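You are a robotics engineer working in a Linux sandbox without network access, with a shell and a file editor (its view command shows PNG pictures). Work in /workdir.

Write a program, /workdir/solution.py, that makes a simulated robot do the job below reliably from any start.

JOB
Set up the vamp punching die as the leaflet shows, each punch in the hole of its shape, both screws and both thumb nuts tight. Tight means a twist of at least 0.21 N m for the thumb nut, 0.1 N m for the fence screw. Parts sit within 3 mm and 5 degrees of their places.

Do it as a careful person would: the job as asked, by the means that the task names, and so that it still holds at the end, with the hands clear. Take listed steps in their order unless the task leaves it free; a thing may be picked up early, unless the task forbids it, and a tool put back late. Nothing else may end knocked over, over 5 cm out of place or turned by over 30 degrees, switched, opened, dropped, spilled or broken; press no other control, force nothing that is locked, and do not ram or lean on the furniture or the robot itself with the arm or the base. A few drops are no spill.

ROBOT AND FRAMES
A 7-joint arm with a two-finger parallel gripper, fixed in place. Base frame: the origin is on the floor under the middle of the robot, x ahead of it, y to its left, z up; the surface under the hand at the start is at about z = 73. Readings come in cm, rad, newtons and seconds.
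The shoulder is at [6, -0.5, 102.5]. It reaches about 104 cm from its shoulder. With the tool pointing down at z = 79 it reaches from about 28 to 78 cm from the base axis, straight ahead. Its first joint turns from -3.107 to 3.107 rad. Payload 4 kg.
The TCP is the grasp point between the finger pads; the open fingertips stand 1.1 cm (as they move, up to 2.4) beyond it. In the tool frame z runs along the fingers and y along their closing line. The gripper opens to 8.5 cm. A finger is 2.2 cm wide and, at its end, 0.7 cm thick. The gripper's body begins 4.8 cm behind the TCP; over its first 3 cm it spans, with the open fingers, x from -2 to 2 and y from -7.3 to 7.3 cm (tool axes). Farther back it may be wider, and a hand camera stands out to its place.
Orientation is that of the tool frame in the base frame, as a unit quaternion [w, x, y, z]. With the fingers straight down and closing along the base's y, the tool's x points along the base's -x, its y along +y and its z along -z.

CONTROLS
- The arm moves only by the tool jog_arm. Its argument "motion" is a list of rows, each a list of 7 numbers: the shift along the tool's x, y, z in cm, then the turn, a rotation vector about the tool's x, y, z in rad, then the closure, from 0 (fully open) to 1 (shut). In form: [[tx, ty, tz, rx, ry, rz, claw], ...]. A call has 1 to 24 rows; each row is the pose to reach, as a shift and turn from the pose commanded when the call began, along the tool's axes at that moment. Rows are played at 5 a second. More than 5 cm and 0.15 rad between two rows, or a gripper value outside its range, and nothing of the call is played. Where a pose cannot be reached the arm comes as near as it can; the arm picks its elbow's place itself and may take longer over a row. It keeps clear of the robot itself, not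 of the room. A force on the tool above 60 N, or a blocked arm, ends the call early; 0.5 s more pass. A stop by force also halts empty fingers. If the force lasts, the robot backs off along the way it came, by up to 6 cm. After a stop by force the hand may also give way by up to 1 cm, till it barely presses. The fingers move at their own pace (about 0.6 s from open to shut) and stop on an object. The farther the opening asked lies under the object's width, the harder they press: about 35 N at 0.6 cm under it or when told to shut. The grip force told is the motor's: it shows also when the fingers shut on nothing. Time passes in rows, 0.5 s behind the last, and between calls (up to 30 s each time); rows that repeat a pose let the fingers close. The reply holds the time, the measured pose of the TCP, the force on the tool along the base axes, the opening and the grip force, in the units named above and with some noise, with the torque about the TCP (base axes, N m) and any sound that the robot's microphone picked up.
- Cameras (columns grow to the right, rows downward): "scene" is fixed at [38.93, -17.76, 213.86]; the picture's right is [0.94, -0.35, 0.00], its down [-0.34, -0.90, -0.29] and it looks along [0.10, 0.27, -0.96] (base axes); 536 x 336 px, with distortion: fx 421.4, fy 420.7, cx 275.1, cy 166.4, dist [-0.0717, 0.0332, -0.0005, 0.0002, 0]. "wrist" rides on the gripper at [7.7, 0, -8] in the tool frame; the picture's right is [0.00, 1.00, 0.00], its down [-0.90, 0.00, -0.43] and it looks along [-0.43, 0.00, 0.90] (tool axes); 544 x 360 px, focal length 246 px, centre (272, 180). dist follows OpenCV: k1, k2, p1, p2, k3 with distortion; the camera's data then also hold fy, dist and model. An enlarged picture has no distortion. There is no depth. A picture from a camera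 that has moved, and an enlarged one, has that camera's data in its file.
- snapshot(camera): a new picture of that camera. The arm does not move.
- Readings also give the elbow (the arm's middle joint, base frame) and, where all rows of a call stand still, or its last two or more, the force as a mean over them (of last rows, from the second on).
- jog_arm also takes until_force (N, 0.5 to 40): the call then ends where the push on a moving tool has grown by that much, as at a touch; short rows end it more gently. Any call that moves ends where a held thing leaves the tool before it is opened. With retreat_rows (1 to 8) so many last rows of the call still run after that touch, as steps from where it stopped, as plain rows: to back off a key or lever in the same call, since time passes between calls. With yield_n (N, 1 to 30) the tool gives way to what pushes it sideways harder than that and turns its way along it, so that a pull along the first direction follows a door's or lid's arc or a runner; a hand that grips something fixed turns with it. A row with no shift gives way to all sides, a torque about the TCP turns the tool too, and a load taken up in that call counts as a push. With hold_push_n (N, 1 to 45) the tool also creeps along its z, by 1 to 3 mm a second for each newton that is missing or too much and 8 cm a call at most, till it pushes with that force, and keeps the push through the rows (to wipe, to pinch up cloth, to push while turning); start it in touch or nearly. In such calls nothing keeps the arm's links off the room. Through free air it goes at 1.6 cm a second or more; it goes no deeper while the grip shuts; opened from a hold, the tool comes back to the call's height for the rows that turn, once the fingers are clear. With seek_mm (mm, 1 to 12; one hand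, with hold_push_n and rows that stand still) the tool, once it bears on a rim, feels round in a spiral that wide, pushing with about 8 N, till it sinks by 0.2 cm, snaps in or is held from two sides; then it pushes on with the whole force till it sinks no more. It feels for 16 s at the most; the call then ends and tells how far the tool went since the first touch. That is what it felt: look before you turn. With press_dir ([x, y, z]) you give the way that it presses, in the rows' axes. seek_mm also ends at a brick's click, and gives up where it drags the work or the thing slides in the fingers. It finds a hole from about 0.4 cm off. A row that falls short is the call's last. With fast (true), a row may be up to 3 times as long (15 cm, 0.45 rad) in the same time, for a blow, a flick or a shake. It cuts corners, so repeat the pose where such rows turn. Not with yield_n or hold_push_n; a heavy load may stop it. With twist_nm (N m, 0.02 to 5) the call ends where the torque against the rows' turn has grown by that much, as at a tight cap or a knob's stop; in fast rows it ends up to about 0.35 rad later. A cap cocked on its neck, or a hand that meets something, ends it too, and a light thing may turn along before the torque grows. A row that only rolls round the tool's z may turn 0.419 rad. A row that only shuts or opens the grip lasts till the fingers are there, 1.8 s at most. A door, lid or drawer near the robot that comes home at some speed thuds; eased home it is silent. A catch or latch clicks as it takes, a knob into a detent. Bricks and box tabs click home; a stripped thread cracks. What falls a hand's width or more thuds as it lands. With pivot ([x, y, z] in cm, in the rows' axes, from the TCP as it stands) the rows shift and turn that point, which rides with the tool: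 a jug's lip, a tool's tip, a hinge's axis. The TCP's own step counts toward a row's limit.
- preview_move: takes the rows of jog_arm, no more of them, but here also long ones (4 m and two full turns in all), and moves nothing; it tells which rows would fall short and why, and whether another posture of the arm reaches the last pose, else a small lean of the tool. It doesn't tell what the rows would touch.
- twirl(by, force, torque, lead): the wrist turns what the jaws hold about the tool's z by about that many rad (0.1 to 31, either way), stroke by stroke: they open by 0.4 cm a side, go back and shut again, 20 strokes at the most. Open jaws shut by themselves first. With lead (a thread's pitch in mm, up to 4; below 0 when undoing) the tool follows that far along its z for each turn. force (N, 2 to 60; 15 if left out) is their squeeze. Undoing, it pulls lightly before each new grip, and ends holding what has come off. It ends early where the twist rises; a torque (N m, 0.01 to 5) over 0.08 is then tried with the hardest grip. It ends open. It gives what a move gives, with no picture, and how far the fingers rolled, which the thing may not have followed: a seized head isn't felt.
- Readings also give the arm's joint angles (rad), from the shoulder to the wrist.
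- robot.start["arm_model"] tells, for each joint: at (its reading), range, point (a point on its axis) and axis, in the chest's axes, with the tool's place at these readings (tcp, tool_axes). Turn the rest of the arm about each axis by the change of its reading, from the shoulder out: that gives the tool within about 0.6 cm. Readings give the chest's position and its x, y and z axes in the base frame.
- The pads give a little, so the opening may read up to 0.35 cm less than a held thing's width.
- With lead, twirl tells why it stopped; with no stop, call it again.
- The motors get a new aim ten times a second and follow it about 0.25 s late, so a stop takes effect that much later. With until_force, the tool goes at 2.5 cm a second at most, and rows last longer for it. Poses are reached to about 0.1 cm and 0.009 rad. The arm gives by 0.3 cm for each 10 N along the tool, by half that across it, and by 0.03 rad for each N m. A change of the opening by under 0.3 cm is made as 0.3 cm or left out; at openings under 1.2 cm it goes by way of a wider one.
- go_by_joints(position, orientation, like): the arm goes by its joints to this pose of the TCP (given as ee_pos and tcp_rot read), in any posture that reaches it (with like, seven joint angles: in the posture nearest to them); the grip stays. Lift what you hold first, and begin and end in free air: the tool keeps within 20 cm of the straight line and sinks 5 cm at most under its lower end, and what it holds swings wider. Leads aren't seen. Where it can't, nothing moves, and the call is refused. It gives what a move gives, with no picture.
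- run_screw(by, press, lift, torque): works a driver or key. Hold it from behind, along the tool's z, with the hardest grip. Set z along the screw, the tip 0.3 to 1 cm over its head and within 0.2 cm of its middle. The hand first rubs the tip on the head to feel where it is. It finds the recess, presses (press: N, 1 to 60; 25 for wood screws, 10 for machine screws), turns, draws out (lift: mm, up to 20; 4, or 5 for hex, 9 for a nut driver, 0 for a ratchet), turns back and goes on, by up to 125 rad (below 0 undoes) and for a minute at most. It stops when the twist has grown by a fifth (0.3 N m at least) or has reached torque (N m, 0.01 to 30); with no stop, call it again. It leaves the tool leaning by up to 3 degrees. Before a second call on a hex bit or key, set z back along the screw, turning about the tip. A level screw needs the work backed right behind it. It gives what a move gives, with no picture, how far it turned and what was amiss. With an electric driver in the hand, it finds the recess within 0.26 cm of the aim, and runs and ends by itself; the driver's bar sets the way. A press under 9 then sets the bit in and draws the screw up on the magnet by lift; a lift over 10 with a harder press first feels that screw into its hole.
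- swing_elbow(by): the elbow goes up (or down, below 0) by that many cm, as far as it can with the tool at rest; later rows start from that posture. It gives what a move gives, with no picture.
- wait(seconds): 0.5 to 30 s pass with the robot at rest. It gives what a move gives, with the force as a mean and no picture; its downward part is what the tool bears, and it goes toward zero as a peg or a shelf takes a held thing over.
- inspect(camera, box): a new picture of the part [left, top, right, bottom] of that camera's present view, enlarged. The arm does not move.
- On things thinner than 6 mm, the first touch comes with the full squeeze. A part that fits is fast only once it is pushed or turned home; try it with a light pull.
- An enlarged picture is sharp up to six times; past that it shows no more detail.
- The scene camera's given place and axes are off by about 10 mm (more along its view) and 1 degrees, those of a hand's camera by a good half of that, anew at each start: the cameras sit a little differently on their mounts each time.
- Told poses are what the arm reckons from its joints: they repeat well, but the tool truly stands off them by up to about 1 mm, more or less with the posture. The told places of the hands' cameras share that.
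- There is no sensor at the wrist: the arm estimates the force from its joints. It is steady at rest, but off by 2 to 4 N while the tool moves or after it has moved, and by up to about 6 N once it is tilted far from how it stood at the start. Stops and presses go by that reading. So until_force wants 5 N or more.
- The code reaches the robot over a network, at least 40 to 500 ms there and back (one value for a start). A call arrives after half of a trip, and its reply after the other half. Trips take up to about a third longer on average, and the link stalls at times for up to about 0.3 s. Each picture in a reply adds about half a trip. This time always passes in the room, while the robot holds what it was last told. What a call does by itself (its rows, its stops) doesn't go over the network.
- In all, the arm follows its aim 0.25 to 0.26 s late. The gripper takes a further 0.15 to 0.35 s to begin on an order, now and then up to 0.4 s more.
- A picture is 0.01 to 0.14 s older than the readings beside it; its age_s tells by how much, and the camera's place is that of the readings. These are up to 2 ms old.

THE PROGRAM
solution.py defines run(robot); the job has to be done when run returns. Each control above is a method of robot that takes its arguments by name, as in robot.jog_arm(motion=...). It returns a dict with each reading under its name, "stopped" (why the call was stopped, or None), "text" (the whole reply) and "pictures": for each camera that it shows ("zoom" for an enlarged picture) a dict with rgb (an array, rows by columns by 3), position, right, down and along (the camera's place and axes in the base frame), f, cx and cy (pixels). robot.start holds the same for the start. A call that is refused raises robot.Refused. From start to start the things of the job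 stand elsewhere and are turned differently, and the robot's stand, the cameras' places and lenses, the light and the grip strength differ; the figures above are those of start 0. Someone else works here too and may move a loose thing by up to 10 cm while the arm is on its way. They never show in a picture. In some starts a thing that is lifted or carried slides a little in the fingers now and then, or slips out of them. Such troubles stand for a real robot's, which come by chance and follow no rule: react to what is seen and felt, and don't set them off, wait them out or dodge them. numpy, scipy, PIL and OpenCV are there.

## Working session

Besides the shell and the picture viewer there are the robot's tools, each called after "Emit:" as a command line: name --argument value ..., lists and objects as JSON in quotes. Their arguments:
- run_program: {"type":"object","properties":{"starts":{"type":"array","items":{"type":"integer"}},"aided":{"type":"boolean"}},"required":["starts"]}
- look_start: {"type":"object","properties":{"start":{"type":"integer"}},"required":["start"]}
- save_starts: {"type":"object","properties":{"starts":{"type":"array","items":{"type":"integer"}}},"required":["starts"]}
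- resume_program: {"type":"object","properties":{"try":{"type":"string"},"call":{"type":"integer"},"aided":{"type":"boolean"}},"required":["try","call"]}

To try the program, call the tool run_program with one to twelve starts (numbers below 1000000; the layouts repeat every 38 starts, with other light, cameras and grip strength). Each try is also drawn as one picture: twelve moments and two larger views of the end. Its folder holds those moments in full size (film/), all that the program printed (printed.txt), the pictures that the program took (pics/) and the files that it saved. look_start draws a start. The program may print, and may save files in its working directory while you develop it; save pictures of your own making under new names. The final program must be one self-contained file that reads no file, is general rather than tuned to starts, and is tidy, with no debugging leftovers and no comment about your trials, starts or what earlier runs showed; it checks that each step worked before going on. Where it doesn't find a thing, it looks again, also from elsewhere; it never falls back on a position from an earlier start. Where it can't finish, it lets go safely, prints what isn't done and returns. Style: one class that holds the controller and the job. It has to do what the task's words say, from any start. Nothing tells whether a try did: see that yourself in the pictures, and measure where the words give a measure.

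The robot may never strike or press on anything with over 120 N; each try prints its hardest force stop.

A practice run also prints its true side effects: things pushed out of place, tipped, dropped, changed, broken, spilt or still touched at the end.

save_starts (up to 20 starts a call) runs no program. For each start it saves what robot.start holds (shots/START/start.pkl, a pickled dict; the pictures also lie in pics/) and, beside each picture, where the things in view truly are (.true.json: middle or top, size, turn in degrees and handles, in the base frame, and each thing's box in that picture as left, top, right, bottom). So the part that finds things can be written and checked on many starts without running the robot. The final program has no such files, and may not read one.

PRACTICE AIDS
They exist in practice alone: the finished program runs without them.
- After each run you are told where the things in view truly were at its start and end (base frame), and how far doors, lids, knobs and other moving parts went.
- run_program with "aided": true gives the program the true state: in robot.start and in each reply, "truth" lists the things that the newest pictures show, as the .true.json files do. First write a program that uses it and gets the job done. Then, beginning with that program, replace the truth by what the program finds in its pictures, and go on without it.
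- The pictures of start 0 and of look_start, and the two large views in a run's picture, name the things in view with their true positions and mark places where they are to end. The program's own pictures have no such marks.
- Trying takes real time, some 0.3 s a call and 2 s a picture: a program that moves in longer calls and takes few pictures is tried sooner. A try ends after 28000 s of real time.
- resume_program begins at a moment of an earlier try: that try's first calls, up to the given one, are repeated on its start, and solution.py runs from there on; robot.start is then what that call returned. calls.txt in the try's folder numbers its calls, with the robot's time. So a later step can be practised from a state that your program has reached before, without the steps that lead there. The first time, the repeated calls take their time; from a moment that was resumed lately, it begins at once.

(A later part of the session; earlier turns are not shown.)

```bash
cd /workdir && cat src/c_1parts.py src/c_search.py
```

```text
# ---------------------------------------------------------------- the die's parts

def kind(name, *prisms, count=1, turns=0, flips=False, colour=None, lying=90, sure=0.38, drop=0.0, give=0.0,
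         play=None, thread=None):
    """A sort of thing, best held by its first prism. It looks the same after 1/turns of a turn (0: any turn).

    Small parts have a colour and lie at an angle (degrees) when they fall over. From a support of sure on, a match
    in the pictures is trusted. A part is let go by drop over its seat, and a grip squashes it by give. It counts as
    seated within its play (cm, degrees). A thread has a lead (mm), a length to go and the torque to reach.
    """
    body = shape(*prisms, spacing=0.14 if colour else 0.3, colour=colour, painted=len(prisms) if thread else 1)
    outline, bottom, top = prisms[0][:3]
    balance = np.average([corners.mean(0) for corners in body.corners], axis=0,
                         weights=[cv2.contourArea(np.float32(prism[0])) * (prism[2] - prism[1]) for prism in prisms])
    return Record(name=name, body=body, bulk=body, count=count, turns=turns, flips=flips, colour=colour, drop=drop,
                  give=give, thread=thread, sure=sure, lying=deg(lying), prisms=prisms, outline=outline,
                  grip=(bottom, top), balance=balance, play=play or (0.3, 4.5 if colour else 1.5),
                  spot=body.middle if colour == 'grey' else Z * (bottom + top) / 2)


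def both(outline, x, y=0):
    return [outline + (-x, y), outline + (x, y)]


def punch(name, shank, head, count, turns, colour, drop=0.6):
    return kind(name, (head, 2.3, 3.7), (shank, 0.25, 2.3), (shank * 0.6, 0, 0.25),
                count=count, turns=turns, colour=colour, drop=drop)


POST_HOLES = both(disc(1.1), 8.4)
BASE = kind('base', (oblong(20.4, 10, rounding=0.58), 0, 1.6, *both(disc(0.58), 4.5, -3.7)),
            *[(post, 1.6, 6.6) for post in both(disc(1), 8.4, 1.5)],
            *[(thread, 6.6, 8.55) for thread in both(disc(0.8), 8.4, 1.5)],
            *[(dowel, 1.6, 2.3) for dowel in both(disc(0.5), 5.9, 1.5)], turns=1, sure=0.11)
FENCE = kind('fence', (oblong(12.4, 1.8, rounding=0.2), 0, 1, *both(disc(0.68), 4.5)), turns=2, play=(0.1, 0.8))
PAD = kind('pad', (oblong(13.8, 4.6, rounding=0.4), 0, 1, *both(disc(0.7), 5.9)), turns=2)
GUIDE = kind('guide plate', (oblong(19.8, 5.6, rounding=0.5), 0, 1, *POST_HOLES, *both(disc(0.9), 4.6, 1.3),
                             *both(diamond(0.8), 1.5, 1.3), *both(oblong(1.3, 0.6), 3.1, -1.3), disc(1.2, 0, -1.3)),
             turns=1)
STRIKE = kind('strike plate', (oblong(19.8, 4.4, rounding=0.5), 0, 0.8, *POST_HOLES), (disc(2.6), 0.8, 2.4), turns=2)
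SCREW = kind('screw', (disc(1.1), 1.77, 2.1), (disc(0.56), 0.1, 1.77), (disc(0.35), 0, 0.1),
             (disc(0.85), 2.1, 2.22, disc(0.58)), count=2, colour='grey', lying=82, drop=0.5, play=(0.5, 21),
             thread=Record(lead=1, length=0.57, torque=0.17))
SPRING = kind('spring', (disc(2.4), 0, 2.4, disc(1.1)), count=2, flips=True, colour='red', drop=0.1, give=0.5)
BUSH = kind('bush', (disc(1.9), 0, 1.4, disc(1.1)), count=2, flips=True, colour='bronze', drop=0.1)
NUT = kind('thumb nut', (disc(3), 0.5, 1.6, disc(0.8)), (disc(1.8), 0, 0.5),
           count=2, colour='black', drop=-0.1, play=(0.3, 8), thread=Record(lead=1.25, length=0.72, torque=0.32))
LARGE = punch('large punch', disc(1.1), disc(1.7), 1, 0, 'red')
SLOT = punch('slot punch', oblong(1.2, 0.5), oblong(1.7, 1.2), 2, 2, 'blue', drop=1)
DIAMOND = punch('diamond punch', oblong(0.7, 0.7), oblong(1.2, 1.2), 2, 4, 'green')
ROUND = punch('round punch', disc(0.8), disc(1.4), 2, 0, 'gold')
RACK = kind('rack', (oblong(18.4, 8.4, rounding=0.4), 0, 1.2, disc(0.9, -4.8, 2.5), diamond(0.8, 0, 2.5),
                     oblong(1.3, 0.6, 4.8, 2.5), oblong(1.3, 0.6, -7.2, -2.5), disc(1.2, -2.4, -2.5),
                     disc(0.9, 2.4, -2.5), diamond(0.8, 7.2, -2.5)), turns=1)
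BLOCK = kind('screw block', (oblong(8, 2.65, rounding=0.3), 0, 1.2, *both(disc(0.6), 2.2)), turns=2)
DRIVER = kind('screwdriver', (oblong(10.4, 3.1, -4.45, rounding=1.1), 1.1, 1.5), (oblong(10, 0.6, 5.75), 1.1, 1.5),
              turns=1, sure=0.25)
DRIVER.bulk = shape((oblong(11.2, 3.7, -4.45), 0, 3.4), (oblong(10.5, 1, 5.75), 0, 2), spacing=99)
BOARD = shape((oblong(88.8, 38.8, 0, -4), -0.9, 0), (oblong(88.8, 1.5, 0, 14.65), 0, 1.2), spacing=1)
FLOOR = shape((oblong(130, 9, 0, -29.7), -1, -0.9), spacing=99)
LEAFLET = shape((oblong(41.8, 30.4, 0, 15.2), -0.1, 0), spacing=1)
STAND = shape((oblong(43, 32, 0, 15.2), -3, 0.5), spacing=99)
BACKDROP = shape(*[(oblong(90, 20, 0, 28 + 2.3 * step), 0, 4 + 4 * step) for step in range(7)], spacing=99)
FLAT_SORTS = GUIDE, RACK, STRIKE, PAD, FENCE, BLOCK, DRIVER
SMALL_SORTS = SPRING, LARGE, SLOT, DIAMOND, ROUND, BUSH, NUT, SCREW


def pair(sort, x, y, z, angle=0):
    return [(sort, pose((side * x, y, z), Z * angle)) for side in (-1, 1)]


LEAFLET_STEPS = [
    (FENCE, pose((0, -3.7, 1.6))), *pair(SCREW, 4.5, -3.7, 1.43), (PAD, pose((0, 1.5, 1.6))),
    *pair(SPRING, 8.4, 1.5, 1.6), (GUIDE, pose((0, 1.5, 4))), *pair(DIAMOND, 1.5, 2.8, 2.7, np.pi / 4),
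    *pair(SLOT, 3.1, 0.2, 2.7), (LARGE, pose((0, 0.2, 2.7))), *pair(ROUND, 4.6, 2.8, 2.7),
    *pair(BUSH, 8.4, 1.5, 5), (STRIKE, pose((0, 1.5, 6.4))), *pair(NUT, 8.4, 1.5, 7.92)]
PART_NAMES = [sort.name for sort, _ in LEAFLET_STEPS]


# ---------------------------------------------------------------- heights

CELL = 0.1


def relief(middle, bodies):
    """A map of how high the bodies (body, place) stand over each cell round the middle, a point on the board."""
    corner, heights = middle[:2] - 55, np.full((1100, 1100), middle[2] - 0.9, np.float32)
    for body, place in bodies:
        for corners, planes in zip(body.corners, body.hulls):
            cells = (carry(place, corners)[:, :2] - corner) / CELL
            window = tuple(slice(*np.clip((low, high + 2), 0, len(heights)).astype(int))
                           for low, high in zip(cells.min(0), cells.max(0)))
            x, y = (axis * CELL + start for axis, start in zip(np.ogrid[window], corner))
            top, bottom = np.inf, -np.inf
            for a, b, c, d in planes @ inv(place):
                level = -(a * x + b * y + d) / (c if abs(c) > 1e-4 else 1e-4)
                top, bottom = (np.minimum(top, level), bottom) if c >= -1e-4 else (top, np.maximum(bottom, level))
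            heights[window] = np.maximum(heights[window], np.where(top >= bottom, top, 0))
    return Record(corner=corner, heights=heights, level=middle[2])


def widened(ground, margin):
    """The map with everything on it grown sideways by the margin, or shrunk if that is below zero."""
    size = 2 * round(abs(margin) / CELL) + 1
    grow = cv2.dilate if margin > 0 else cv2.erode
    return changed(ground, heights=grow(ground.heights, cv2.getStructuringElement(cv2.MORPH_ELLIPSE, (size, size))))


def height_at(ground, points):
    cells = ((points[..., :2] - ground.corner) / CELL + 0.5).astype(int).clip(0, len(ground.heights) - 1)
    return ground.heights[cells[..., 0], cells[..., 1]]


def sunk(ground, points):
    """How far the deepest of the points lies under the map's surface."""
    return (height_at(ground, points) - points[..., 2]).max(-1)


# ---------------------------------------------------------------- recognising parts

def attitudes(sort, tilts):
    """Ways that a part may be turned, with its axis at these angles from upright."""
    result = []
    for tilt in tilts:
        steps = 32 if np.sin(tilt) < 0.1 else 4 if np.sin(tilt) > 0.98 else 16
        spins = circle_of(steps)[:steps // sort.turns] if sort.turns else [0]
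        result += [pose(turn=Z * heading) @ pose(turn=Y * tilt) @ pose(turn=Z * spin)
                   for heading in circle_of(max(1, round(24 * np.sin(tilt)))) for spin in spins]
    return result


def unrest(sort, place, ground):
    """How far (cm) a thing at this place is from resting on the ground: afloat, sunk in or off its balance."""
    points = carry(place, sort.body.points)
    depth = sunk(ground, points)
    beside = height_at(ground, points + 0.25 * np.array([X, Y, -X, -Y, 0 * Z])[:, None]).max(0)
    touching = np.float32(points[points[:, 2] + depth < beside + 0.2, :2])
    inside = cv2.pointPolygonTest(cv2.convexHull(touching), carry(place, sort.balance)[:2], True)
    return max(0, abs(depth) - 0.25) + max(0, -inside - 0.2)


def recognise(views, sort, spot, ground):
    """The support and the pose of a small part that rests on the ground near the spot."""
    views = cut_outs(views, spot, 5)
    tilts = [0, 82, 90, 180]
    if np.ptp(height_at(ground, spot + grid_of(0.5, 2.5, 2.5, 0))) > 0.3:
        tilts += [20, 40, 60, 110]
    places = [pose(spot) @ turn @ pose(-sort.spot) for turn in attitudes(sort, deg(tilts))]
    shifts = np.tile(grid_of(0.16, 0.8, 0.8, 0), (len(places), 1, 1))
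    for place, shift in zip(places, shifts):
        shift[:, 2] = sunk(ground, carry(place, sort.body.points[::3]) + shift[:, None])
    scores = slide(views, sort.body, places, shifts, 0.11)
    places = [nudged(place, shift[score.argmax()]) for place, shift, score in zip(places, shifts, scores)]
    scores = scores.max(1) - [0.3 * unrest(sort, place, ground) for place in places]
    fits = []
    for i in np.argsort(-scores)[:5]:
        support, place = refine(views, sort.body, places[i], (0.3, 0.3, 0.1, 0.1, 0.1, 0.2), (0.25, 0.18, 0.12, 0.08))
        fits.append((support * min(1, 0.2 + 0.4 * len(views)) - 0.25 * unrest(sort, place, ground), place))
    return best_of(fits)


def find_small(views, sort, count, area, extent, ground):
    """Likely (support, pose) of small parts of a sort over an area; it goes on till count of them are sure."""
    found = []
    width = np.ptp(sort.outline[:, 0])
    for spot in spots(views, area, extent, np.arange(-0.3, 10, 0.7), sort.colour, width)[:count + 9]:
        sure = [carry(place, sort.spot) for support, place in found if support > sort.sure]
        if len(sure) >= count + (sort is SCREW):
            break
        if all(norm(other[:2] - spot[:2]) > width / 2 for other in sure):
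            found = distinct(sort, found + [recognise(views, sort, spot, ground)])
    return found


def distinct(sort, fits):
    """The fits, best first, less those that are at the place of a better one."""
    kept = []
    for support, place in sorted(fits, key=lambda fit: -fit[0]):
        if all(norm(carry(place, sort.body.middle) - carry(other, sort.body.middle)) > 1.25 for _, other in kept):
            kept.append((support, place))
    return kept


def find_flat(views, edges_at, sort, ground):
    """The support and the pose of a flat thing, given the edges at each height. It may lie askew on something."""
    fits = []
    for rise in (0, 0.7, 1.4, 2.2, 3.1, 4, 5, 6.2, 7.3, 8.4)[:1 if sort is DRIVER else None]:
        places = outline_matches(edges_at(1 + rise), sort)
        if not rise:
            places = [place for place in places if abs(sunk(ground, carry(place, [sort.balance * (1, 1, 0)]))) < 0.7]
        for place in places[:10 if sort.turns == 1 else 6]:
            seeing = [view for view in views if len(contour(view, sort.body, inv(view.eye) @ place)[0]) > 20]
            tilt = 0.1 * bool(rise)
            support, place = refine(seeing, sort.body, place, (0.5, 0.5, 0.3, tilt, tilt, 0.05),
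                                    (0.6, 0.6, 0.4, 0.3, 0.2, 0.15) if rise else (0.4, 0.3, 0.15))
            depth = np.percentile(sunk(ground, carry(place, sort.body.points)[:, None]), 75)
            fits.append((support - 0.5 * max(0, depth - 0.35), place))
        if fits and best_of(fits)[0] > sort.sure + 0.08:
            break
    return sorted(fits, key=lambda fit: -fit[0])[:1]


def find_seated(views, sort, seat):
    """The support and the pose of a part in its seat; a screw or nut may have been turned down from there."""
    depths = np.linspace(0, sort.thread.length, 3) if sort.thread else [0]
    return best_of(refine(views, sort.body, nudged(seat, -Z * depth), (0.2, 0.2, 0.3, 0.05, 0.05, 0.05), (0.3, 0.2, 0.1))
                   for depth in depths)


def find_base(views, area, extent):
    """Likely (support, pose) of the die's base, which stands somewhere on this area."""
    edges = plan_edges(views, area @ pose(Z * BASE.grip[1]), extent, 0.4)
    return [refine(views, BASE.body, place, (1, 1, 1, 0, 0, 0.05), (0.8, 0.6, 0.4, 0.3, 0.2))
            for place in outline_matches(edges, BASE)[:14]]


def track(views, sort, place):
    """The support and the pose of a flat thing that may have been pushed a little over what it lies on."""
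    turned = [nudged(place, turn=Z * angle) for angle in deg(np.arange(-6, 7, 1.5))]
    stayed, pushed = (refine(views, sort.body, guess, (0.3, 0.3, 0, 0, 0, 0.03), (0.25, 0.15, 0.1, 0.06))
                      for guess in (place, best_pose(views, sort.body, turned, grid_of(0.15, 1.5, 1.5, 0), 0.12)))
    return pushed if pushed[0] > stayed[0] + 0.02 else stayed


def locate(views, sort, place, ground):
    """The support and the pose of a thing that is seen closely, about at this place."""
    def fit(guess):
        return refine(views, sort.body, guess, (0.2, 0.2, 0.2, 0.1, 0.1, 0.1), (0.2, 0.12, 0.08, 0.08))

    guesses, shifts = [place], grid_of(0.12, 0.6, 0.6, 0.6)
    if sort is SCREW and place[2, 2] > 0.9:
        guesses += [pose(place[:3, 3], (*lean, 0)) for angle in deg([6, 12, 17]) for lean in disc(2 * angle, corners=12)]
    fits = [fit(place), fit(best_pose(views, sort.body, guesses, shifts, 0.08, 0.15 * norm(shifts[:, :2], axis=1)))]
    if not sort.colour and best_of(fits)[0] < sort.sure + 0.15:
        fits.append(fit(track(views, sort, place)[1]))
    if sort.colour and (best_of(fits)[0] < sort.sure + 0.1 or abs(place[2, 2]) < 0.95):
        area = pose((*carry(place, sort.body.middle)[:2] - 4, ground.level))
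        fits += find_small(views, sort, 1, area, (8, 8), ground)[:1]
    support, place = best_of(fits)
    if sort is NUT:
        # Seen from its flat side a nut fits well either way up; its boss, when on top, is never as clear.
        fits = (support, place), fit(place @ pose(2 * sort.spot, X * np.pi))
        support, place = max(fits, key=lambda one: one[0] * (1 + 0.3 * max(0, -one[1][2, 2]))
                             - 0.3 * min(0.3, unrest(sort, one[1], ground)))
    return support, place


def settled(views, sort, place, ground):
    """The pose put quite upright and down on the ground, if it is about so."""
    upward = place[:3, 2] * np.sign(place[2, 2])
    if upward[2] > np.cos(deg(9)) and np.ptp(sort.outline @ place[2, :2]) < 0.42:
        place = nudged(place @ pose(sort.body.middle), turn=turn_onto(upward, Z)) @ pose(-sort.body.middle)
    depth = sunk(ground, carry(place, sort.body.points))
    place = nudged(place, Z * depth * (abs(depth) < 0.33))
    return refine(views, sort.body, place, (0.1, 0.1, 0, 0, 0, 0.05), (0.1, 0.08))[1]


def find_in_hand(view, sort, expected, pinch, downs):
    """The pose of a held part that may have slid down between the pads, or turned round the pinch.

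    Its weight has pulled it along the directions downs. A slide along the line of sight cannot be told.
    """
    sight = unit(carry(expected, sort.spot) - view.eye[:3, 3])
    ways = [unit(down * (1, 0, 1)) for down in downs if norm(np.cross(unit(down * (1, 0, 1)), sight)) > 0.4]
    shifts = np.array([0 * Z] + [way * length for way in ways for length in np.arange(-0.15, 1.3, 0.05)])
    angles = np.zeros(1) if sort.colour else deg(np.arange(-12, 13))
    places = [pose(pinch, Y * angle) @ pose(-pinch) @ expected for angle in angles]
    scores = slide([view], sort.body, places, [shifts] * len(places), 0.07)
    scores -= 0.05 * norm(shifts, axis=1) + 0.1 * abs(angles[:, None])
    unmoved = scores[abs(angles) < deg(1.5)][:, norm(shifts, axis=1) < 0.22].max()
    angle, shift = np.unravel_index(scores.argmax(), scores.shape)
    return nudged(places[angle], shifts[shift]) if scores.max() > unmoved + 0.04 else expected
```

```bash
cd /workdir && cat src/b_vision.py
```

```text
# ---------------------------------------------------------------- pictures

def project(view, points):
    """The pixels of points that are given in the camera's frame."""
    return points[..., :2] / np.maximum(points[..., 2:], 0.1) * view.f + view.centre


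def sample(image, pixels):
    rows = pixels.reshape(len(pixels), -1, 2).astype(np.float32)
    values = cv2.remap(image, rows, None, cv2.INTER_LINEAR, borderMode=cv2.BORDER_REPLICATE)
    return values.reshape(pixels.shape[:-1] + image.shape[2:])


def tones(view):
    """The picture on a logarithmic scale, where an edge is as strong in the shade as in the light."""
    return cv2.GaussianBlur(np.log(view.rgb + np.float32(30)), (0, 0), 0.8)


def contour(view, body, place):
    """The body's visible edge samples: points (its frame), pixels, outward normals, and which bound its colour.

    The body's place and those of the view's blockers (body, place) are given in the camera's frame.
    """
    seen, outline = facing_edges(body, inv(place)[:3, 3])
    points = carry(place, body.points[seen])
    pixels = project(view, points)
    along, outward = (project(view, points + 0.01 * way[seen] @ place[:3, :3].T) - pixels
                      for way in (body.along, body.face_a + body.face_b))
    normals = unit(along) @ [[0, 1], [-1, 0]]
    normals[(normals * outward).sum(1) < 0] *= -1
    keep = (pixels > 4).all(1) & (pixels < np.array(view.rgb.shape[1::-1]) - 5).all(1)
    keep &= norm(along, axis=1) * points[:, 2] / view.f > 0.002
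    sight = unit(carry(place, body.middle))
    for blocker, spot in view.blockers:
        middle = carry(spot, blocker.middle)
        if norm(middle - (middle @ sight) * sight) < blocker.radius + body.radius:
            back = inv(spot)
            keep[keep] = ~hidden(carry(back, points[keep]), back[:3, 3], blocker)
    return body.points[seen][keep], pixels[keep], normals[keep], (outline & body.painted[seen])[keep]


def nearest_edges(image, pixels, normals, reach):
    """How far along each normal the likeliest edge lies, and how clear it is (0 to 1)."""
    steps = np.arange(-np.ceil(reach) - 2, np.ceil(reach) + 3)
    lines = pixels[:, None] + steps[:, None] * normals[:, None]
    aside = normals[:, None] @ [[0, 1], [-1, 0]]
    left, middle, right = (sample(image, lines + k * aside) for k in (-1, 0, 1))
    band = (left + middle + right) / 3
    across = norm(band[:, 2:] - band[:, :-2], axis=2)
    lengthwise = norm(right - left, axis=2)[:, 1:-1]
    clear = (across - lengthwise).clip(0)
    clear = (clear / (across + 0.12))[:, 1:-1]
    before, here, after = across[:, :-2], across[:, 1:-1], across[:, 2:]
    steps = steps[2:-2]
    clear = clear * ((here >= before) & (here > after))
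    best = np.arange(len(pixels)), (clear * np.exp(-(steps / reach) ** 2)).argmax(1)
    fraction = (after - before)[best] / np.maximum(2 * (2 * here - before - after)[best], 1e-6)
    return steps[best[1]] + fraction.clip(-0.5, 0.5), clear[best]


def align(sightings, spread, reaches):
    """Finds the figures that bring bodies onto their edges in pictures.

    A sighting is (view, body, place), where place(figures) is the body's pose in the camera's frame.
    The figures are expected within spread of zero; reaches are the search ranges (cm) of the rounds.
    Returns the figures and, for each sighting, how well its visible samples lie on edges and their number.
    """
    spread = np.array(spread, float)
    figures = np.zeros(len(spread))
    images = [tones(view) for view, *_ in sightings]
    for reach in (*reaches, 0):
        matches, support = [], []
        for image, (view, body, place) in zip(images, sightings):
            spot = place(figures)
            points, pixels, normals, _ = contour(view, body, spot)
            if len(points) < 4:
                support.append((0, 0))
                continue
            scale = view.f / norm(carry(spot, body.middle))
            span = max(2.0, max(reach, 0.04) * scale)
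            offsets, clear = nearest_edges(image, pixels, normals, span)
            support.append(((clear * np.exp(-(offsets / span) ** 2)).mean(), len(points)))
            slopes = [((project(view, carry(place(figures + step), points)) - pixels) * normals).sum(1) / 1e-3
                      for step in np.diag(spread * 1e-3)] if reach else []
            matches.append((np.transpose(slopes), offsets, clear, np.full(len(points), span)))
        if not reach or not matches:
            break
        slopes, offsets, clear, span = (np.concatenate(column) for column in zip(*matches))
        step = np.zeros(len(spread))
        for _ in range(4):
            weights = clear / span ** 2 / (1 + (3 * (offsets - slopes @ step) / span) ** 2)
            step = np.linalg.solve(slopes.T * weights @ slopes + np.eye(len(spread)),
                                   slopes.T * weights @ offsets - figures / spread)
        figures = figures + step * spread
    return figures, np.reshape(support, (-1, 2)).T


def edge_field(image, blur):
    """Thin edges as their doubled direction times their clearness, spread over blur pixels."""
    gx, gy = (cv2.Sobel(image, cv2.CV_32F, *order, scale=0.25) for order in ((1, 0), (0, 1)))
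    cos, sin, power = ((a * b).sum(2) for a, b in ((gx - gy, gx + gy), (2 * gx, gy), (np.hypot(gx, gy),) * 2))
    strength = np.sqrt(power)
    angle = np.arctan2(sin, cos) / 2
    grid = np.dstack(np.meshgrid(*map(np.arange, image.shape[1::-1])))
    step = np.dstack([np.cos(angle), np.sin(angle)])
    ridge = (strength >= sample(strength, grid + step)) & (strength > sample(strength, grid - step))
    field = np.dstack([cos, sin]) * (ridge / (power + 0.15 ** 2))[..., None]
    return cv2.GaussianBlur(field.astype(np.float32), (0, 0), blur) * blur * 2.5


def doubled(normals):
    return np.c_[normals[:, 0] ** 2 - normals[:, 1] ** 2, 2 * normals[:, 0] * normals[:, 1]]


def grid_of(step, *reaches):
    """Shifts a step apart, up to the given reach along each axis."""
    return np.array(list(product(*[step * np.arange(-round(r / step), round(r / step) + 1) for r in reaches])))


def colour_field(view, colour, blur):
    """Which way this colour fades in the picture, spread over blur pixels; 1 where it ends at once."""
    image = cv2.GaussianBlur(np.float32(tint(view, colour)), (0, 0), blur)
    return np.dstack([cv2.Sobel(image, cv2.CV_32F, *order, scale=-0.31 * blur) for order in ((1, 0), (0, 1))])


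def slide(views, body, places, shifts, blur):
    """Rates how well the body lies on edges at each of the places, moved by each of that place's shifts."""
    total, count = np.zeros(np.shape(shifts)[:2]), np.zeros((len(places), 1))
    for view in views:
        back = inv(view.eye)
        width = max(1, blur * view.scale)
        field = edge_field(tones(view), width)
        if body.colour:
            field = np.dstack([field, colour_field(view, body.colour, width)])
        for i, place in enumerate(places):
            points, _, normals, bounding = contour(view, body, back @ place)
            if len(points):
                pattern = np.c_[doubled(normals), normals * bounding[:, None] / max(bounding.mean(), 0.3)]
                moved = carry(back @ place, points) + (shifts[i] @ back[:3, :3].T)[:, None]
                total[i] += (sample(field, project(view, moved)) * pattern[:, :field.shape[2]]).sum((1, 2))
                count[i] += len(points)
    return total / (count + 10)


def standing_out(views, body, place):
    """How much more of its colour the views show just inside the body's outline than just outside (up to 1)."""
    steps = []
    for view in views:
        _, pixels, normals, bounding = contour(view, body, inv(view.eye) @ place)
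        if bounding.any():
            lines = pixels[bounding, None] + view.scale * np.array([-0.2, -0.1, 0.15, 0.3])[:, None] * normals[bounding, None]
            steps.extend(sample(tint(view, body.colour), lines) @ [0.5, 0.5, -0.5, -0.5])
    return np.sum(steps) / (len(steps) + 10)


def best_pose(views, body, places, shifts, blur, costs=0):
    scores = slide(views, body, places, [shifts] * len(places), blur) - costs
    place, shift = np.unravel_index(scores.argmax(), scores.shape)
    return nudged(places[place], shifts[shift])


def plan_view(view, image, plane, size, cell):
    """The image as it falls on a plane, in cells from the plane's origin on."""
    onto = (inv(view.eye) @ plane)[:3, [0, 1, 3]] * (cell, cell, 1)
    lens = np.array([[view.f, 0, view.centre[0]], [0, view.f, view.centre[1]], [0, 0, 1]])
    return cv2.warpPerspective(image, lens @ onto, size, flags=cv2.INTER_LINEAR | cv2.WARP_INVERSE_MAP)


def amid(views, bodies):
    """The views, with these bodies (body, place) as blockers too."""
    return [changed(view, blockers=view.blockers + [(body, inv(view.eye) @ place) for body, place in bodies])
            for view in views]


def open_pixels(view):
    """1 where no blocker is in the picture."""
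    mask = np.ones(view.rgb.shape[:2], np.float32)
    for body, place in view.blockers:
        for corners in body.corners:
            cv2.fillConvexPoly(mask, cv2.convexHull(project(view, carry(place, corners)).astype(np.int32)), 0)
    return mask


def plan_edges(views, plane, extent, cell):
    """The edges that the views agree on in a plane."""
    size = tuple(2 * int(length / cell) for length in extent)
    field, cover = np.zeros((size[1], size[0], 2), np.float32), np.zeros(size[::-1], np.float32)
    for view in views:
        image, valid = (plan_view(view, layer, plane, size, cell / 2) for layer in (tones(view), open_pixels(view)))
        valid = cv2.erode(valid, np.ones((7, 7))) > 0.99
        field += edge_field(image, 1.6) * valid[..., None]
        cover += valid
    field = cv2.resize(field / (cover + 0.3)[..., None], None, fx=0.5, fy=0.5, interpolation=cv2.INTER_AREA)
    return Record(field=field, plane=plane @ pose((cell / 4, cell / 4, 0)), cell=cell)


def outline_matches(edges, sort):
    """Places of a flat thing whose top face lies in the plane of these edges, the likeliest first."""
    body, height = sort.body, sort.grip[1]
    rim = (abs(body.points[:, 2] - height) < 1e-6) & (body.face_b[:, 2] > 0.5)
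    points, normals = body.points[rim] / edges.cell, np.cross(body.along[rim], Z)
    half = int(norm(points[:, :2], axis=1).max()) + 2
    field = np.pad(edges.field, ((half, half), (half, half), (0, 0)))
    best, best_angle = np.zeros((2, *edges.field.shape[:2]))
    for angle in np.arange(0, np.pi * (2 if sort.turns == 1 else 1), 1.5 / half):
        turn = pose(turn=Z * angle)
        x, y = np.round(carry(turn, points)[:, :2] + half).astype(int).T
        pattern = np.zeros((2 * half + 1, 2 * half + 1, 2), np.float32)
        np.add.at(pattern, (y, x), doubled(carry(turn, normals)) / len(points))
        score = cv2.matchTemplate(field, pattern, cv2.TM_CCORR)
        best_angle[score > best] = angle
        best = np.maximum(best, score)
    peaks = np.argwhere(best == ndimage.maximum_filter(best, 7))
    return [edges.plane @ pose((x * edges.cell, y * edges.cell, -height), Z * (best_angle[y, x] + half_turn))
            for y, x in peaks[np.argsort(-best[tuple(peaks.T)])[:60]]
            for half_turn in ((0, np.pi) if sort.turns == 1 else (0,))]


def refine(views, body, place, spread, reaches):
    """Moves the body onto its edges, by about spread (shift, turn about its middle) along the outer axes.

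    Returns how well the views bear it out (its support, 0 to 1) and its place.
    """
    centred = place @ pose(body.middle)

    def moved(figures):
        return nudged(centred, figures[:3], figures[3:]) @ pose(-body.middle)

    sightings = [(view, body, lambda figures, back=inv(view.eye): back @ moved(figures)) for view in views]
    figures, (support, count) = align(sightings, np.maximum(spread, 1e-4), reaches)
    support = support @ count / max(count.sum() + 10, 0.25 * len(body.points))
    if body.colour:
        support = 0.8 * support + 0.55 * standing_out(views, body, moved(figures))
    return support, moved(figures)


def best_of(fits):
    return max(fits, key=lambda fit: fit[0])


def cut_out(view, point, radius):
    """The part of a view round this point, or None if the point is not in it."""
    seen = carry(inv(view.eye), point)
    middle, size = project(view, seen), np.array(view.rgb.shape[1::-1])
    border = 0.8 * view.f / seen[2]
    if (middle < border).any() or (middle > size - border).any():
        return None
    half = radius * view.f / seen[2] + 8
    left, top = (middle - half).clip(0).astype(int)
    right, bottom = (middle + half).astype(int)
    return changed(view, rgb=view.rgb[top:bottom, left:right], centre=view.centre - (left, top))


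def cut_outs(views, point, radius):
    return [part for part in (cut_out(view, point, radius) for view in views) if part]


HUES = {'red': (15, 18, 0.12, 0.45), 'bronze': (47, 14, 0.3, 0.55), 'gold': (77, 14, 0.35, 0.75),
        'green': (137, 18, 0.22, 0.5), 'blue': (215, 35, 0.04, 0.3)}


def tint(view, colour):
    """How much each pixel looks like this colour, from 0 to 1."""
    red, green, blue = cv2.split(tones(view))
    purity, hue = cv2.cartToPolar(red - green, green - blue)
    if colour in ('grey', 'black'):
        step = max(1, round(view.scale * (0.35 if colour == 'grey' else 0.8)))
        usual_purity, usual_tone = (cv2.resize(ndimage.median_filter(layer[step // 2::step, step // 2::step], 9), layer.shape[::-1])
                                    for layer in (purity, green))
        paler = (usual_purity - purity) / (0.5 * usual_purity + 0.04)
        darker = (usual_tone - green) / 0.3
        if colour == 'grey':
            return (paler.clip(-1, 1) + 0.5 * abs(darker).clip(0, 1) - 0.15).clip(0, 1)
        return (1.4 - purity / (0.7 * usual_purity + 0.03)).clip(0, 1) * (darker + 0.7).clip(0.25, 1)
    middle, width, weak, strong = HUES[colour]
    return np.exp(-(wrap(hue - deg(middle)) / deg(width)) ** 4) * ((purity - weak) / (strong - weak)).clip(0, 1)


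def spots(views, plane, extent, heights, colour, size, cell=0.2):
    """Points above a plane where the views agree on a spot of this colour and size, the clearest first."""
    cells = tuple(int(length / cell) for length in extent)
    total, cover = np.zeros((2, len(heights), cells[1], cells[0]), np.float32)
    for view in views:
        free = cv2.erode(open_pixels(view), np.ones((5, 5)))
        layers = np.dstack([cv2.GaussianBlur(tint(view, colour) * free, (0, 0), 1.2), free])
        for i, height in enumerate(heights):
            flat = plan_view(view, layers, plane @ pose(Z * height), cells, cell)
            total[i] += flat[..., 0]
            cover[i] += flat[..., 1]
    mean = total / np.maximum(cover, 2.5)
    mean = np.array([cv2.GaussianBlur(layer, (0, 0), 0.25 * size / cell) - cv2.GaussianBlur(layer, (0, 0), size / cell)
                     for layer in mean ** 1.5])
    peaks = np.argwhere((mean == ndimage.maximum_filter(mean, (3, 5, 5))) & (mean > 0.015))
    peaks = peaks[np.argsort(-mean[tuple(peaks.T)])]
    return carry(plane, np.c_[peaks[:, 2] * cell, peaks[:, 1] * cell, heights[peaks[:, 0]]])
```

```bash
cd /workdir && cat src/a_geom.py
```

```text
"""Sets up the vamp punching die as its leaflet shows.

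Lengths are in cm, angles in rad, poses are 4x4 matrices. The die's frame has its origin on the
board under the middle of the base, x along the base, y away from the fence and z up.
"""
import re
from contextlib import suppress
from functools import lru_cache
from itertools import islice, product
from types import SimpleNamespace as Record

import cv2
import numpy as np
from numpy.linalg import inv, norm
from scipy import ndimage
from scipy.spatial.transform import Rotation

X, Y, Z = np.eye(3)
deg = np.radians


def changed(record, **fields):
    return Record(**{**vars(record), **fields})


# ---------------------------------------------------------------- poses

def pose(shift=(0, 0, 0), turn=(0, 0, 0)):
    """The pose with this position and rotation vector."""
    result = np.eye(4)
    result[:3, :3] = cv2.Rodrigues(np.array(turn, float))[0]
    result[:3, 3] = shift
    return result


def nudged(place, shift=(0, 0, 0), turn=(0, 0, 0)):
    """The pose turned about its own origin and shifted, both along the outer axes."""
    result = pose(turn=turn) @ place
    result[:3, 3] = place[:3, 3] + shift
    return result


def carry(place, points):
    return np.asarray(points, float) @ place[:3, :3].T + place[:3, 3]


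def turn_of(place):
    return Rotation.from_matrix(place[:3, :3]).as_rotvec()


def unit(vector):
    return vector / np.maximum(norm(vector, axis=-1, keepdims=True), 1e-9)


def turn_onto(a, b):
    """The shortest turn that takes direction a to direction b."""
    axis = np.cross(a, b)
    return unit(axis) * np.arctan2(norm(axis), a @ b)


def yaw_of(direction):
    return np.arctan2(direction[1], direction[0])


def wrap(angle):
    return (angle + np.pi) % (2 * np.pi) - np.pi


def circle_of(count):
    return np.arange(count) * 2 * np.pi / count


# ---------------------------------------------------------------- shapes

def disc(diameter, x=0, y=0, corners=24):
    angles = circle_of(corners)
    return np.c_[np.cos(angles), np.sin(angles)] * diameter / 2 + (x, y)


def oblong(length, width, x=0, y=0, rounding=0):
    corners = np.array([(1, 1), (-1, 1), (-1, -1), (1, -1)]) * (length / 2 - rounding, width / 2 - rounding)
    if rounding:
        angles = (np.arange(4)[:, None] + np.linspace(0, 1, 4)).ravel() * np.pi / 2
        corners = np.repeat(corners, 4, axis=0) + rounding * np.c_[np.cos(angles), np.sin(angles)]
    return corners + (x, y)


def diamond(side, x=0, y=0):
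    return disc(side * 2 ** 0.5, x, y, corners=4)


def shape(*prisms, spacing=0.2, colour=None, painted=1):
    """A body of convex prisms (outline, bottom, top, holes...): its edge samples and bounding planes.

    A sample holds its point, the edge's direction and the normals of the two faces that meet there.
    So many prisms as are painted, from the first on, have the colour.
    """
    samples, hulls, corners, ends = [], [], [], []

    def add_edge(start, end, face_a, face_b):
        count = max(1, round(norm(end - start) / spacing))
        for share in (np.arange(count) + 0.5) / count:
            samples.append([start + share * (end - start), unit(end - start), face_a, face_b])

    for outline, bottom, top, *holes in prisms:
        ring = np.c_[outline, np.zeros(len(outline))]
        following = np.roll(ring, -1, axis=0)
        sides = unit(np.cross(following - ring, Z))
        for i, side in enumerate(sides):
            add_edge(ring[i] + bottom * Z, ring[i] + top * Z, sides[i - 1], side)
        for height, face in ((bottom, -Z), (top, Z)):
            for start, end, side in zip(ring, following, sides):
                add_edge(start + height * Z, end + height * Z, side, face)
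            for hole in holes:
                for start, end in zip(hole, np.roll(hole, -1, axis=0)):
                    add_edge(np.r_[start, height], np.r_[end, height], face, face)
        hulls.append(np.r_[np.c_[sides, -(sides * ring).sum(1)], [[0, 0, 1, -top], [0, 0, -1, bottom]]])
        corners.append(np.r_[ring + bottom * Z, ring + top * Z])
        ends.append(len(samples))
    points, along, face_a, face_b = np.array(samples).transpose(1, 0, 2)
    bend = (face_a * face_b).sum(1)
    low, high = points.min(0), points.max(0)
    return Record(points=points, along=along, face_a=face_a, face_b=face_b, sharp=(bend < 0.5) | (bend > 0.9999),
                  colour=colour, painted=np.arange(len(points)) < ends[:painted][-1], hulls=hulls, corners=corners,
                  middle=(low + high) / 2, radius=norm(high - low) / 2, top=high[2])


def hidden(points, eye, body):
    """Which points the body hides from the eye, all in the body's frame."""
    result = np.zeros(len(points), bool)
    for planes in body.hulls:
        start = points @ planes[:, :3].T + planes[:, 3] + 0.02
        slope = (eye - points) @ planes[:, :3].T
        crossing = -start / np.where(abs(slope) < 1e-9, 1e-9, slope)
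        enter = np.where(slope < 0, crossing, 0).max(1).clip(0)
        result |= enter < np.where(slope >= 0, crossing, 1).min(1)
    return result


def facing_edges(body, eye):
    """The numbers of the body's edge samples that the eye (in its frame) sees, and which are on its outline."""
    sight = eye - body.points
    a, b = (sight * body.face_a).sum(1) > 0, (sight * body.face_b).sum(1) > 0
    seen = np.flatnonzero((a ^ b) | (body.sharp & a))
    if len(body.hulls) > 1:
        seen = seen[~hidden(body.points[seen], eye, body)]
    return seen, (a ^ b)[seen]
```

```bash
cd /workdir && cat src/d_plan.py
```

```text
# ---------------------------------------------------------------- choosing grips

def box_skin(x, y, z, step):
    points = np.array(list(product(*[np.linspace(*span, int(np.ptp(span) / step + 1.99)) for span in (x, y, z)])))
    return points[((points == points.min(0)) | (points == points.max(0))).any(1)]


@lru_cache
def hand_points(width, opening):
    """Points of the fingers, and of the rest of the hand, while it closes from the opening to the width."""
    tip, inner, outer = tip_reach(width), width / 2, opening / 2
    finger = np.r_[box_skin((-1.1, 1.1), (inner, outer + 0.7), (tip - 0.55, tip), 0.37),
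                   box_skin((-1.1, 1.1), (inner, outer + 1.3), (tip - 2, tip - 0.55), 0.37),
                   box_skin((-1.1, 1.1), (inner, outer + 1.3), (tip - 3.5, tip - 2.4), 0.6)]
    rest = np.r_[box_skin((-1.4, 1.4), (inner + 0.5, outer + 3.4), (tip - 5, tip - 3.5), 1.1),
                 box_skin((-2, 2), (inner + 1, min(outer + 4.3, 7.3)), (tip - 6.5, tip - 5), 1.4),
                 box_skin((-2, 2), (0, 6.3 + opening / 8.5), (-8, -4.8), 1.5), box_skin((6.5, 9.7), (0, 1.4), (-11.4, -8.3), 1.6),
                 box_skin((4, 7.4), (0, 4.8), (-16.5, -13.5), 1.7), box_skin((-5.5, -3.1), (0, 2), (-12, -8), 2),
                 [(x, y, z) for x, y in disc(9.2, corners=12)[:7] for z in np.arange(-9.5, -36, -2.5)]]
    return [np.r_[half, half * (1, -1, 1)] for half in (finger, rest)]


def holds(sort):
    """Ways to pinch a part: a frame with y along the closing line, the width, the length of touch along z, a cost."""
    result = []
    for number, (outline, bottom, top, *_) in enumerate(sort.prisms[:2 if sort.body.top > 2 and sort.colour else 1]):
        asides = [0, 2, -2, 4, -4] if not sort.colour else [0, 0.3, -0.3] if sort.turns and not number else [0]
        for angle, aside in product(circle_of(4)[:4 // (sort.turns or 4)], asides):
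            frame = pose(turn=Z * angle) @ pose((aside, 0, (bottom + top) / 2))
            result.append((frame, np.ptp(outline @ frame[:2, 1]), top - bottom, number + 0.4 * abs(aside)))
    if sort.colour:
        result.append((pose(sort.body.middle, X * sort.lying), sort.body.top, 0.5, 2.2))
    return [hold for hold in result if hold[1] < 7]


def grips(sort, gap):
    """The hand's attitudes in a part's frame, each with the offsets that put the pads on the part and their costs."""
    result = []
    offsets = grid_of(0.125, 1.25, 0, 1.25)

    def within_pads(points):
        points = points + offsets[:, None] - 0.75 * Z
        return np.minimum(1.1 - abs(points[..., 0]), -points[..., 2])

    for frame, width, length, cost in holds(sort):
        points = carry(inv(frame), sort.body.points)
        wider = points[abs(points[:, 1]) > width / 2 + 0.12]
        for tilt in circle_of(48) if sort.colour else deg([0, 7.5, -7.5, 15, -15]):
            turn = pose(turn=Y * (np.pi + tilt))
            touch = within_pads(np.outer(np.linspace(-0.45, 0.45, 10) * length, turn[2, :3]))
            firm = (touch / 0.35).clip(0, 1).mean(1) * length / min(length, 1.2)
            costs = cost + 2 * (1 - firm).clip(0) + 0.25 * abs(offsets[:, 0]) + 0.1 * abs(offsets[:, 2] + 0.4)
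            costs[(firm < 0.4) | (within_pads(wider @ turn[:3, :3]) > -0.15).any(1)] = np.inf
            result += priced(Record(pose=frame @ turn @ pose(-Z * (tip_reach(width) - 0.75)), offsets=-offsets,
                                    width=width, opening=np.ptp(points[:, 1]) + 2 * gap), costs)
    return result


def priced(grip, costs):
    """A list with the grip at these costs, less the offsets that are ruled out; empty if all are."""
    keep = np.isfinite(costs)
    return [changed(grip, offsets=grip.offsets[keep], costs=costs[keep])] * bool(keep.any())


def axial(options):
    """The grips that hold a part from above and on its axis."""
    return [kept for grip in options if grip.pose[2, 2] < -0.9999
            for kept in priced(grip, np.where(grip.offsets[:, 0] == 0, grip.costs, np.inf))]


def cheapest(options, works=bool):
    """The best of the grips that works, with its best offset alone; None if there is none."""
    for grip in sorted(options, key=lambda option: option.costs.min()):
        best = grip.costs.argmin()
        grip = changed(grip, pose=grip.pose @ pose(grip.offsets[best]), offsets=np.zeros((1, 3)), costs=grip.costs[[best]])
        if works(grip):
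            return grip
    return None


def alike(sort, place):
    """The poses in which the part is just where it is at this place."""
    level = 0 if sort.turns else np.arctan2(place[2, 1], place[2, 0]) * (abs(place[2, 2]) < 0.9999)
    angles = circle_of(sort.turns or 16)
    if not sort.turns and abs(place[2, 2]) < 0.5:
        angles = np.r_[angles, deg([-8, 8, 172, 188])]
    spins = [place @ pose(turn=Z * (level + angle)) for angle in angles]
    return spins + [spin @ pose(Z * sort.body.top, Y * np.pi) for spin in spins if sort.flips]


def likeness(sort, place, wanted):
    """How far (cm, rad) the part at this place is from the wanted one."""
    gap = norm(carry(place, sort.body.middle) - carry(wanted, sort.body.middle))
    angle = min(norm(turn_of(inv(wanted) @ same)) if sort.turns else np.arccos(min(1, same[:3, 2] @ wanted[:3, 2]))
                for same in alike(sort, place))
    return gap, angle


def way_home(place, seat):
    """Of the fence's holes, the one that is nearest to where it belongs: its pose now and in the seat."""
    return min(((place @ hole, same @ hole) for same in alike(FENCE, seat) for hole in (pose(X * 4.5), pose(X * -4.5))),
               key=lambda ends: norm((ends[0] - ends[1])[:3, 3]))


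def surroundings(ground):
    """The map of heights with the margins that the fingers need and like, and those for the hand."""
    return Record(ground=ground, tight=widened(ground, 0.1), roomy=widened(ground, 0.4), wide=widened(ground, 0.7),
                  near=widened(widened(ground, 1.3), 1.3))


def hand_costs(tool, grip, room, slack=0.0):
    """What it costs to bring the hand down to each of the grip's offsets from this pose; infinite where it can't."""
    tilt, roll = np.arccos(min(1, -tool[2, 2] * 0.999999)), abs(tool[2, 1])
    cost = 0.5 * tilt ** 2 + 6 * roll ** 2 if tilt < deg(64) and roll < 0.4 else np.inf
    if cost < np.inf:
        middle = tool @ pose(grip.offsets.mean(0))
        cost += strain(middle) + 0.5 * strain(nudged(middle, Z * 7))
    if cost == np.inf:
        return np.full(len(grip.offsets), np.inf)
    shifts = (grip.offsets @ tool[:3, :3].T)[:, None]

    def depth(layer, points):
        points = carry(tool, points)
        points = points[height_at(room.near, points + shifts.mean(0)) > points[:, 2] + shifts[..., 2].min() - 1]
        return sunk(layer, points + shifts) if len(points) else np.full(len(shifts), -1)

    fingertips, rest = hand_points(grip.width, grip.opening)
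    blocked = (depth(room.tight, fingertips) > slack - 0.07) | (depth(room.wide, rest) > slack - 0.4)
    return np.where(blocked, np.inf, cost + 2 * (depth(room.roomy, fingertips) + 0.22).clip(0, 0.5))


def narrowed(options, sort, place, room):
    """The grips with which the part can be taken from this place or put there, with the cost of that added."""
    poses = alike(sort, place)
    return [kept for grip in options for kept in
            priced(grip, grip.costs + np.min([hand_costs(same @ grip.pose, grip, room) for same in poses], axis=0))]


def tool_for(grip, sort, place, room, slack=0.01):
    """The best pose of the tool while this one grip has the part at the place; None if there is none."""
    cost, tool = min(((hand_costs(same @ grip.pose, grip, room, slack)[0], same @ grip.pose)
                      for same in alike(sort, place)), key=lambda option: option[0])
    return tool if cost < np.inf else None


def clearance(ground):
    """A map of how far the bare board reaches round each cell."""
    bare = np.uint8(abs(ground.heights - ground.level) < 0.05)
    return changed(ground, heights=cv2.distanceTransform(bare, cv2.DIST_L2, 5) * CELL)


def free_spots(ground):
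    """Points on the bare board with room round them, in easy reach; the best first."""
    room = clearance(ground).heights[::5, ::5]
    points = np.indices(room.shape).reshape(2, -1).T * 5 * CELL + ground.corner
    room = room.ravel()
    merit = np.where(room > 2.5, room.clip(0, 7) - 0.15 * abs(norm(points - SHOULDER[:2], axis=1) - 56), -np.inf)
    result = []
    while len(result) < 6 and merit.max() > -np.inf:
        result.append(np.r_[points[merit.argmax()], ground.level])
        merit[norm(points - result[-1][:2], axis=1) < 6] = -np.inf
    return result


def resting_places(sort, origin, ground):
    """Stops on free spots for a part that comes from the origin, each with its place, its way to rest and a cost."""
    ways = []
    if sort.colour:
        ways += [(heading, sort.lying, 0.3 * sort.flips) for heading in (0, 180, -25, -155, 25, 155, 90, -90)]
    if sort is not SCREW and sort is not SLOT:
        ways += [(heading, 0, 1.5 * (sort.body.top > 3)) for heading in (0, 90, 45, -45)[:4 if sort.turns else 1]]
    if origin[2, 2] < -0.9 and not sort.flips:
        ways.append((0, np.pi, 0.5))
    stops = []
    for (rank, spot), (heading, tilt, cost) in product(enumerate(free_spots(ground)), ways):
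        place = pose(spot, Z * (bearing(spot) + deg(heading))) @ pose(turn=X * tilt) @ pose(-sort.body.middle)
        points = carry(place, sort.body.points)
        if height_at(ground, points).max() < ground.level + 0.05:
            stops.append(Record(place=nudged(place, Z * (ground.level - points[:, 2].min())), way=(heading, tilt),
                                cost=cost + 0.08 * rank + 0.01 * norm(spot - origin[:3, 3])))
    return sorted(stops, key=lambda stop: stop.cost)


def leading_on(stops, sort, onward, room):
    """The stops from which one of the onward grips can take the part, with the cost of that added; the best first."""
    pairs = ((stop, cheapest(narrowed(onward, sort, stop.place, room))) for stop in stops)
    return sorted((changed(stop, cost=stop.cost + grip.costs[0]) for stop, grip in pairs if grip),
                  key=lambda stop: stop.cost)


def leading_to(stops, sort, options, room):
    """The grips that can put the part down at one of the stops, with the cost of the whole way on."""
    best_stops = {stop.way: stop for stop in reversed(stops)}.values()
    found = [changed(grip, costs=grip.costs + stop.cost)
             for stop in best_stops for grip in narrowed(options, sort, stop.place, room)]
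    return list({grip.pose.tobytes(): grip for grip in sorted(found, key=lambda grip: -grip.costs.min())}.values())


def choose_grip(sort, place, seat, room, gap):
    """A grip on the part, and where to take it with that: to its seat, or to a stop that leads to a better grip.

    Without a seat the part only has to go to a free spot. Returns two None if it cannot be gripped.
    """
    def plans_for(choices, target, cost):
        grip = cheapest(narrowed(choices, sort, target, room),
                        lambda grip: all(tool_for(grip, sort, end, room) is not None for end in (place, target)))
        return [(cost + grip.costs[0], grip, target)] if grip else []

    options = grips(sort, gap)
    picks, onward, plans = narrowed(options, sort, place, room), options, []
    if picks and seat is not None:
        onward = narrowed(axial(options) if sort is NUT else options, sort, seat, room)
        plans = plans_for(axial(picks) if sort is NUT else picks, seat, 0)
    if picks and not (plans and plans[0][0] < 2.5):
        stops = resting_places(sort, place, room.wide)
        for _ in range(3):
            useful = leading_on(stops, sort, onward, room)
            plans += islice((plan for stop in useful for plan in plans_for(picks, stop.place, stop.cost)), 6)
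            if plans:
                break
            onward = leading_to(useful, sort, options, room)
    return min(plans, key=lambda plan: plan[0], default=(0, None, None))[1:]


def ways_out(sort, place, room):
    """Shifts over the board that give the fingers room beside a part that is hemmed in; the best first."""
    points, space, solid = carry(place, sort.body.points), clearance(room.ground), widened(room.ground, -0.2)
    pinches = np.array([carry(place @ frame, [(x, side * (width / 2 + 0.6), 0) for x in (-0.7, 0, 0.7) for side in (-1, 1)])
                        for frame, width, *_ in holds(sort) if abs((place @ frame)[2, 1]) < 0.4 or not sort.turns])
    options = []
    for shift in grid_of(0.5, 4, 4, 0):
        swept = points + np.outer(np.linspace(0, 1, 8), shift)[:, None]
        if norm(shift) > 0.9 and sunk(solid, swept).max() < max(0.15, sunk(solid, points) + 0.01):
            free = height_at(space, pinches + shift).min(1).max()
            options.append((min(free, 2) + 0.5 * min(height_at(space, points + shift).min(), 1) - 0.15 * norm(shift), shift))
    return [shift for _, shift in sorted(options, key=lambda option: -option[0])[:12]]


def choose_drag(sort, place, room):
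    """The pose of the shut fingers on a part that is hemmed in, and the shift that draws it clear; or two None."""
    if sort.body.top > 2 and abs(place[2, 2]) > 0.7:
        return None, None
    top = np.r_[carry(place, sort.spot)[:2], carry(place, sort.body.corners[0])[:, 2].max()]
    tips, aside, pinches = hand_points(0, 0)[0], grid_of(0.2, 0.6, 0.6, 0), grips(sort, 0.25)
    for shift in ways_out(sort, place, room):
        options = []
        for yaw, lean in product(circle_of(24), deg([0, 12, 25])):
            tool = pose(turn=outward(top, -90) * lean) @ hand(yaw)
            turned = carry(tool, tips)
            tool[:3, 3] = top - turned[turned[:, 2] < turned[:, 2].min() + 0.05].mean(0)
            fist = Record(width=0, opening=0, offsets=aside @ tool[:3, :3])
            costs = sum(hand_costs(nudged(tool, share * shift), fist, room) for share in (0, 0.5, 1))
            costs = costs + 3 * norm(aside, axis=1) + 4 * lean
            options.append((-costs.min(), nudged(tool, aside[costs.argmin()])))
        merit, tool = best_of(options)
        if merit > -np.inf and narrowed(pinches, sort, nudged(place, shift), room):
            return tool, shift
    return None, None
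```

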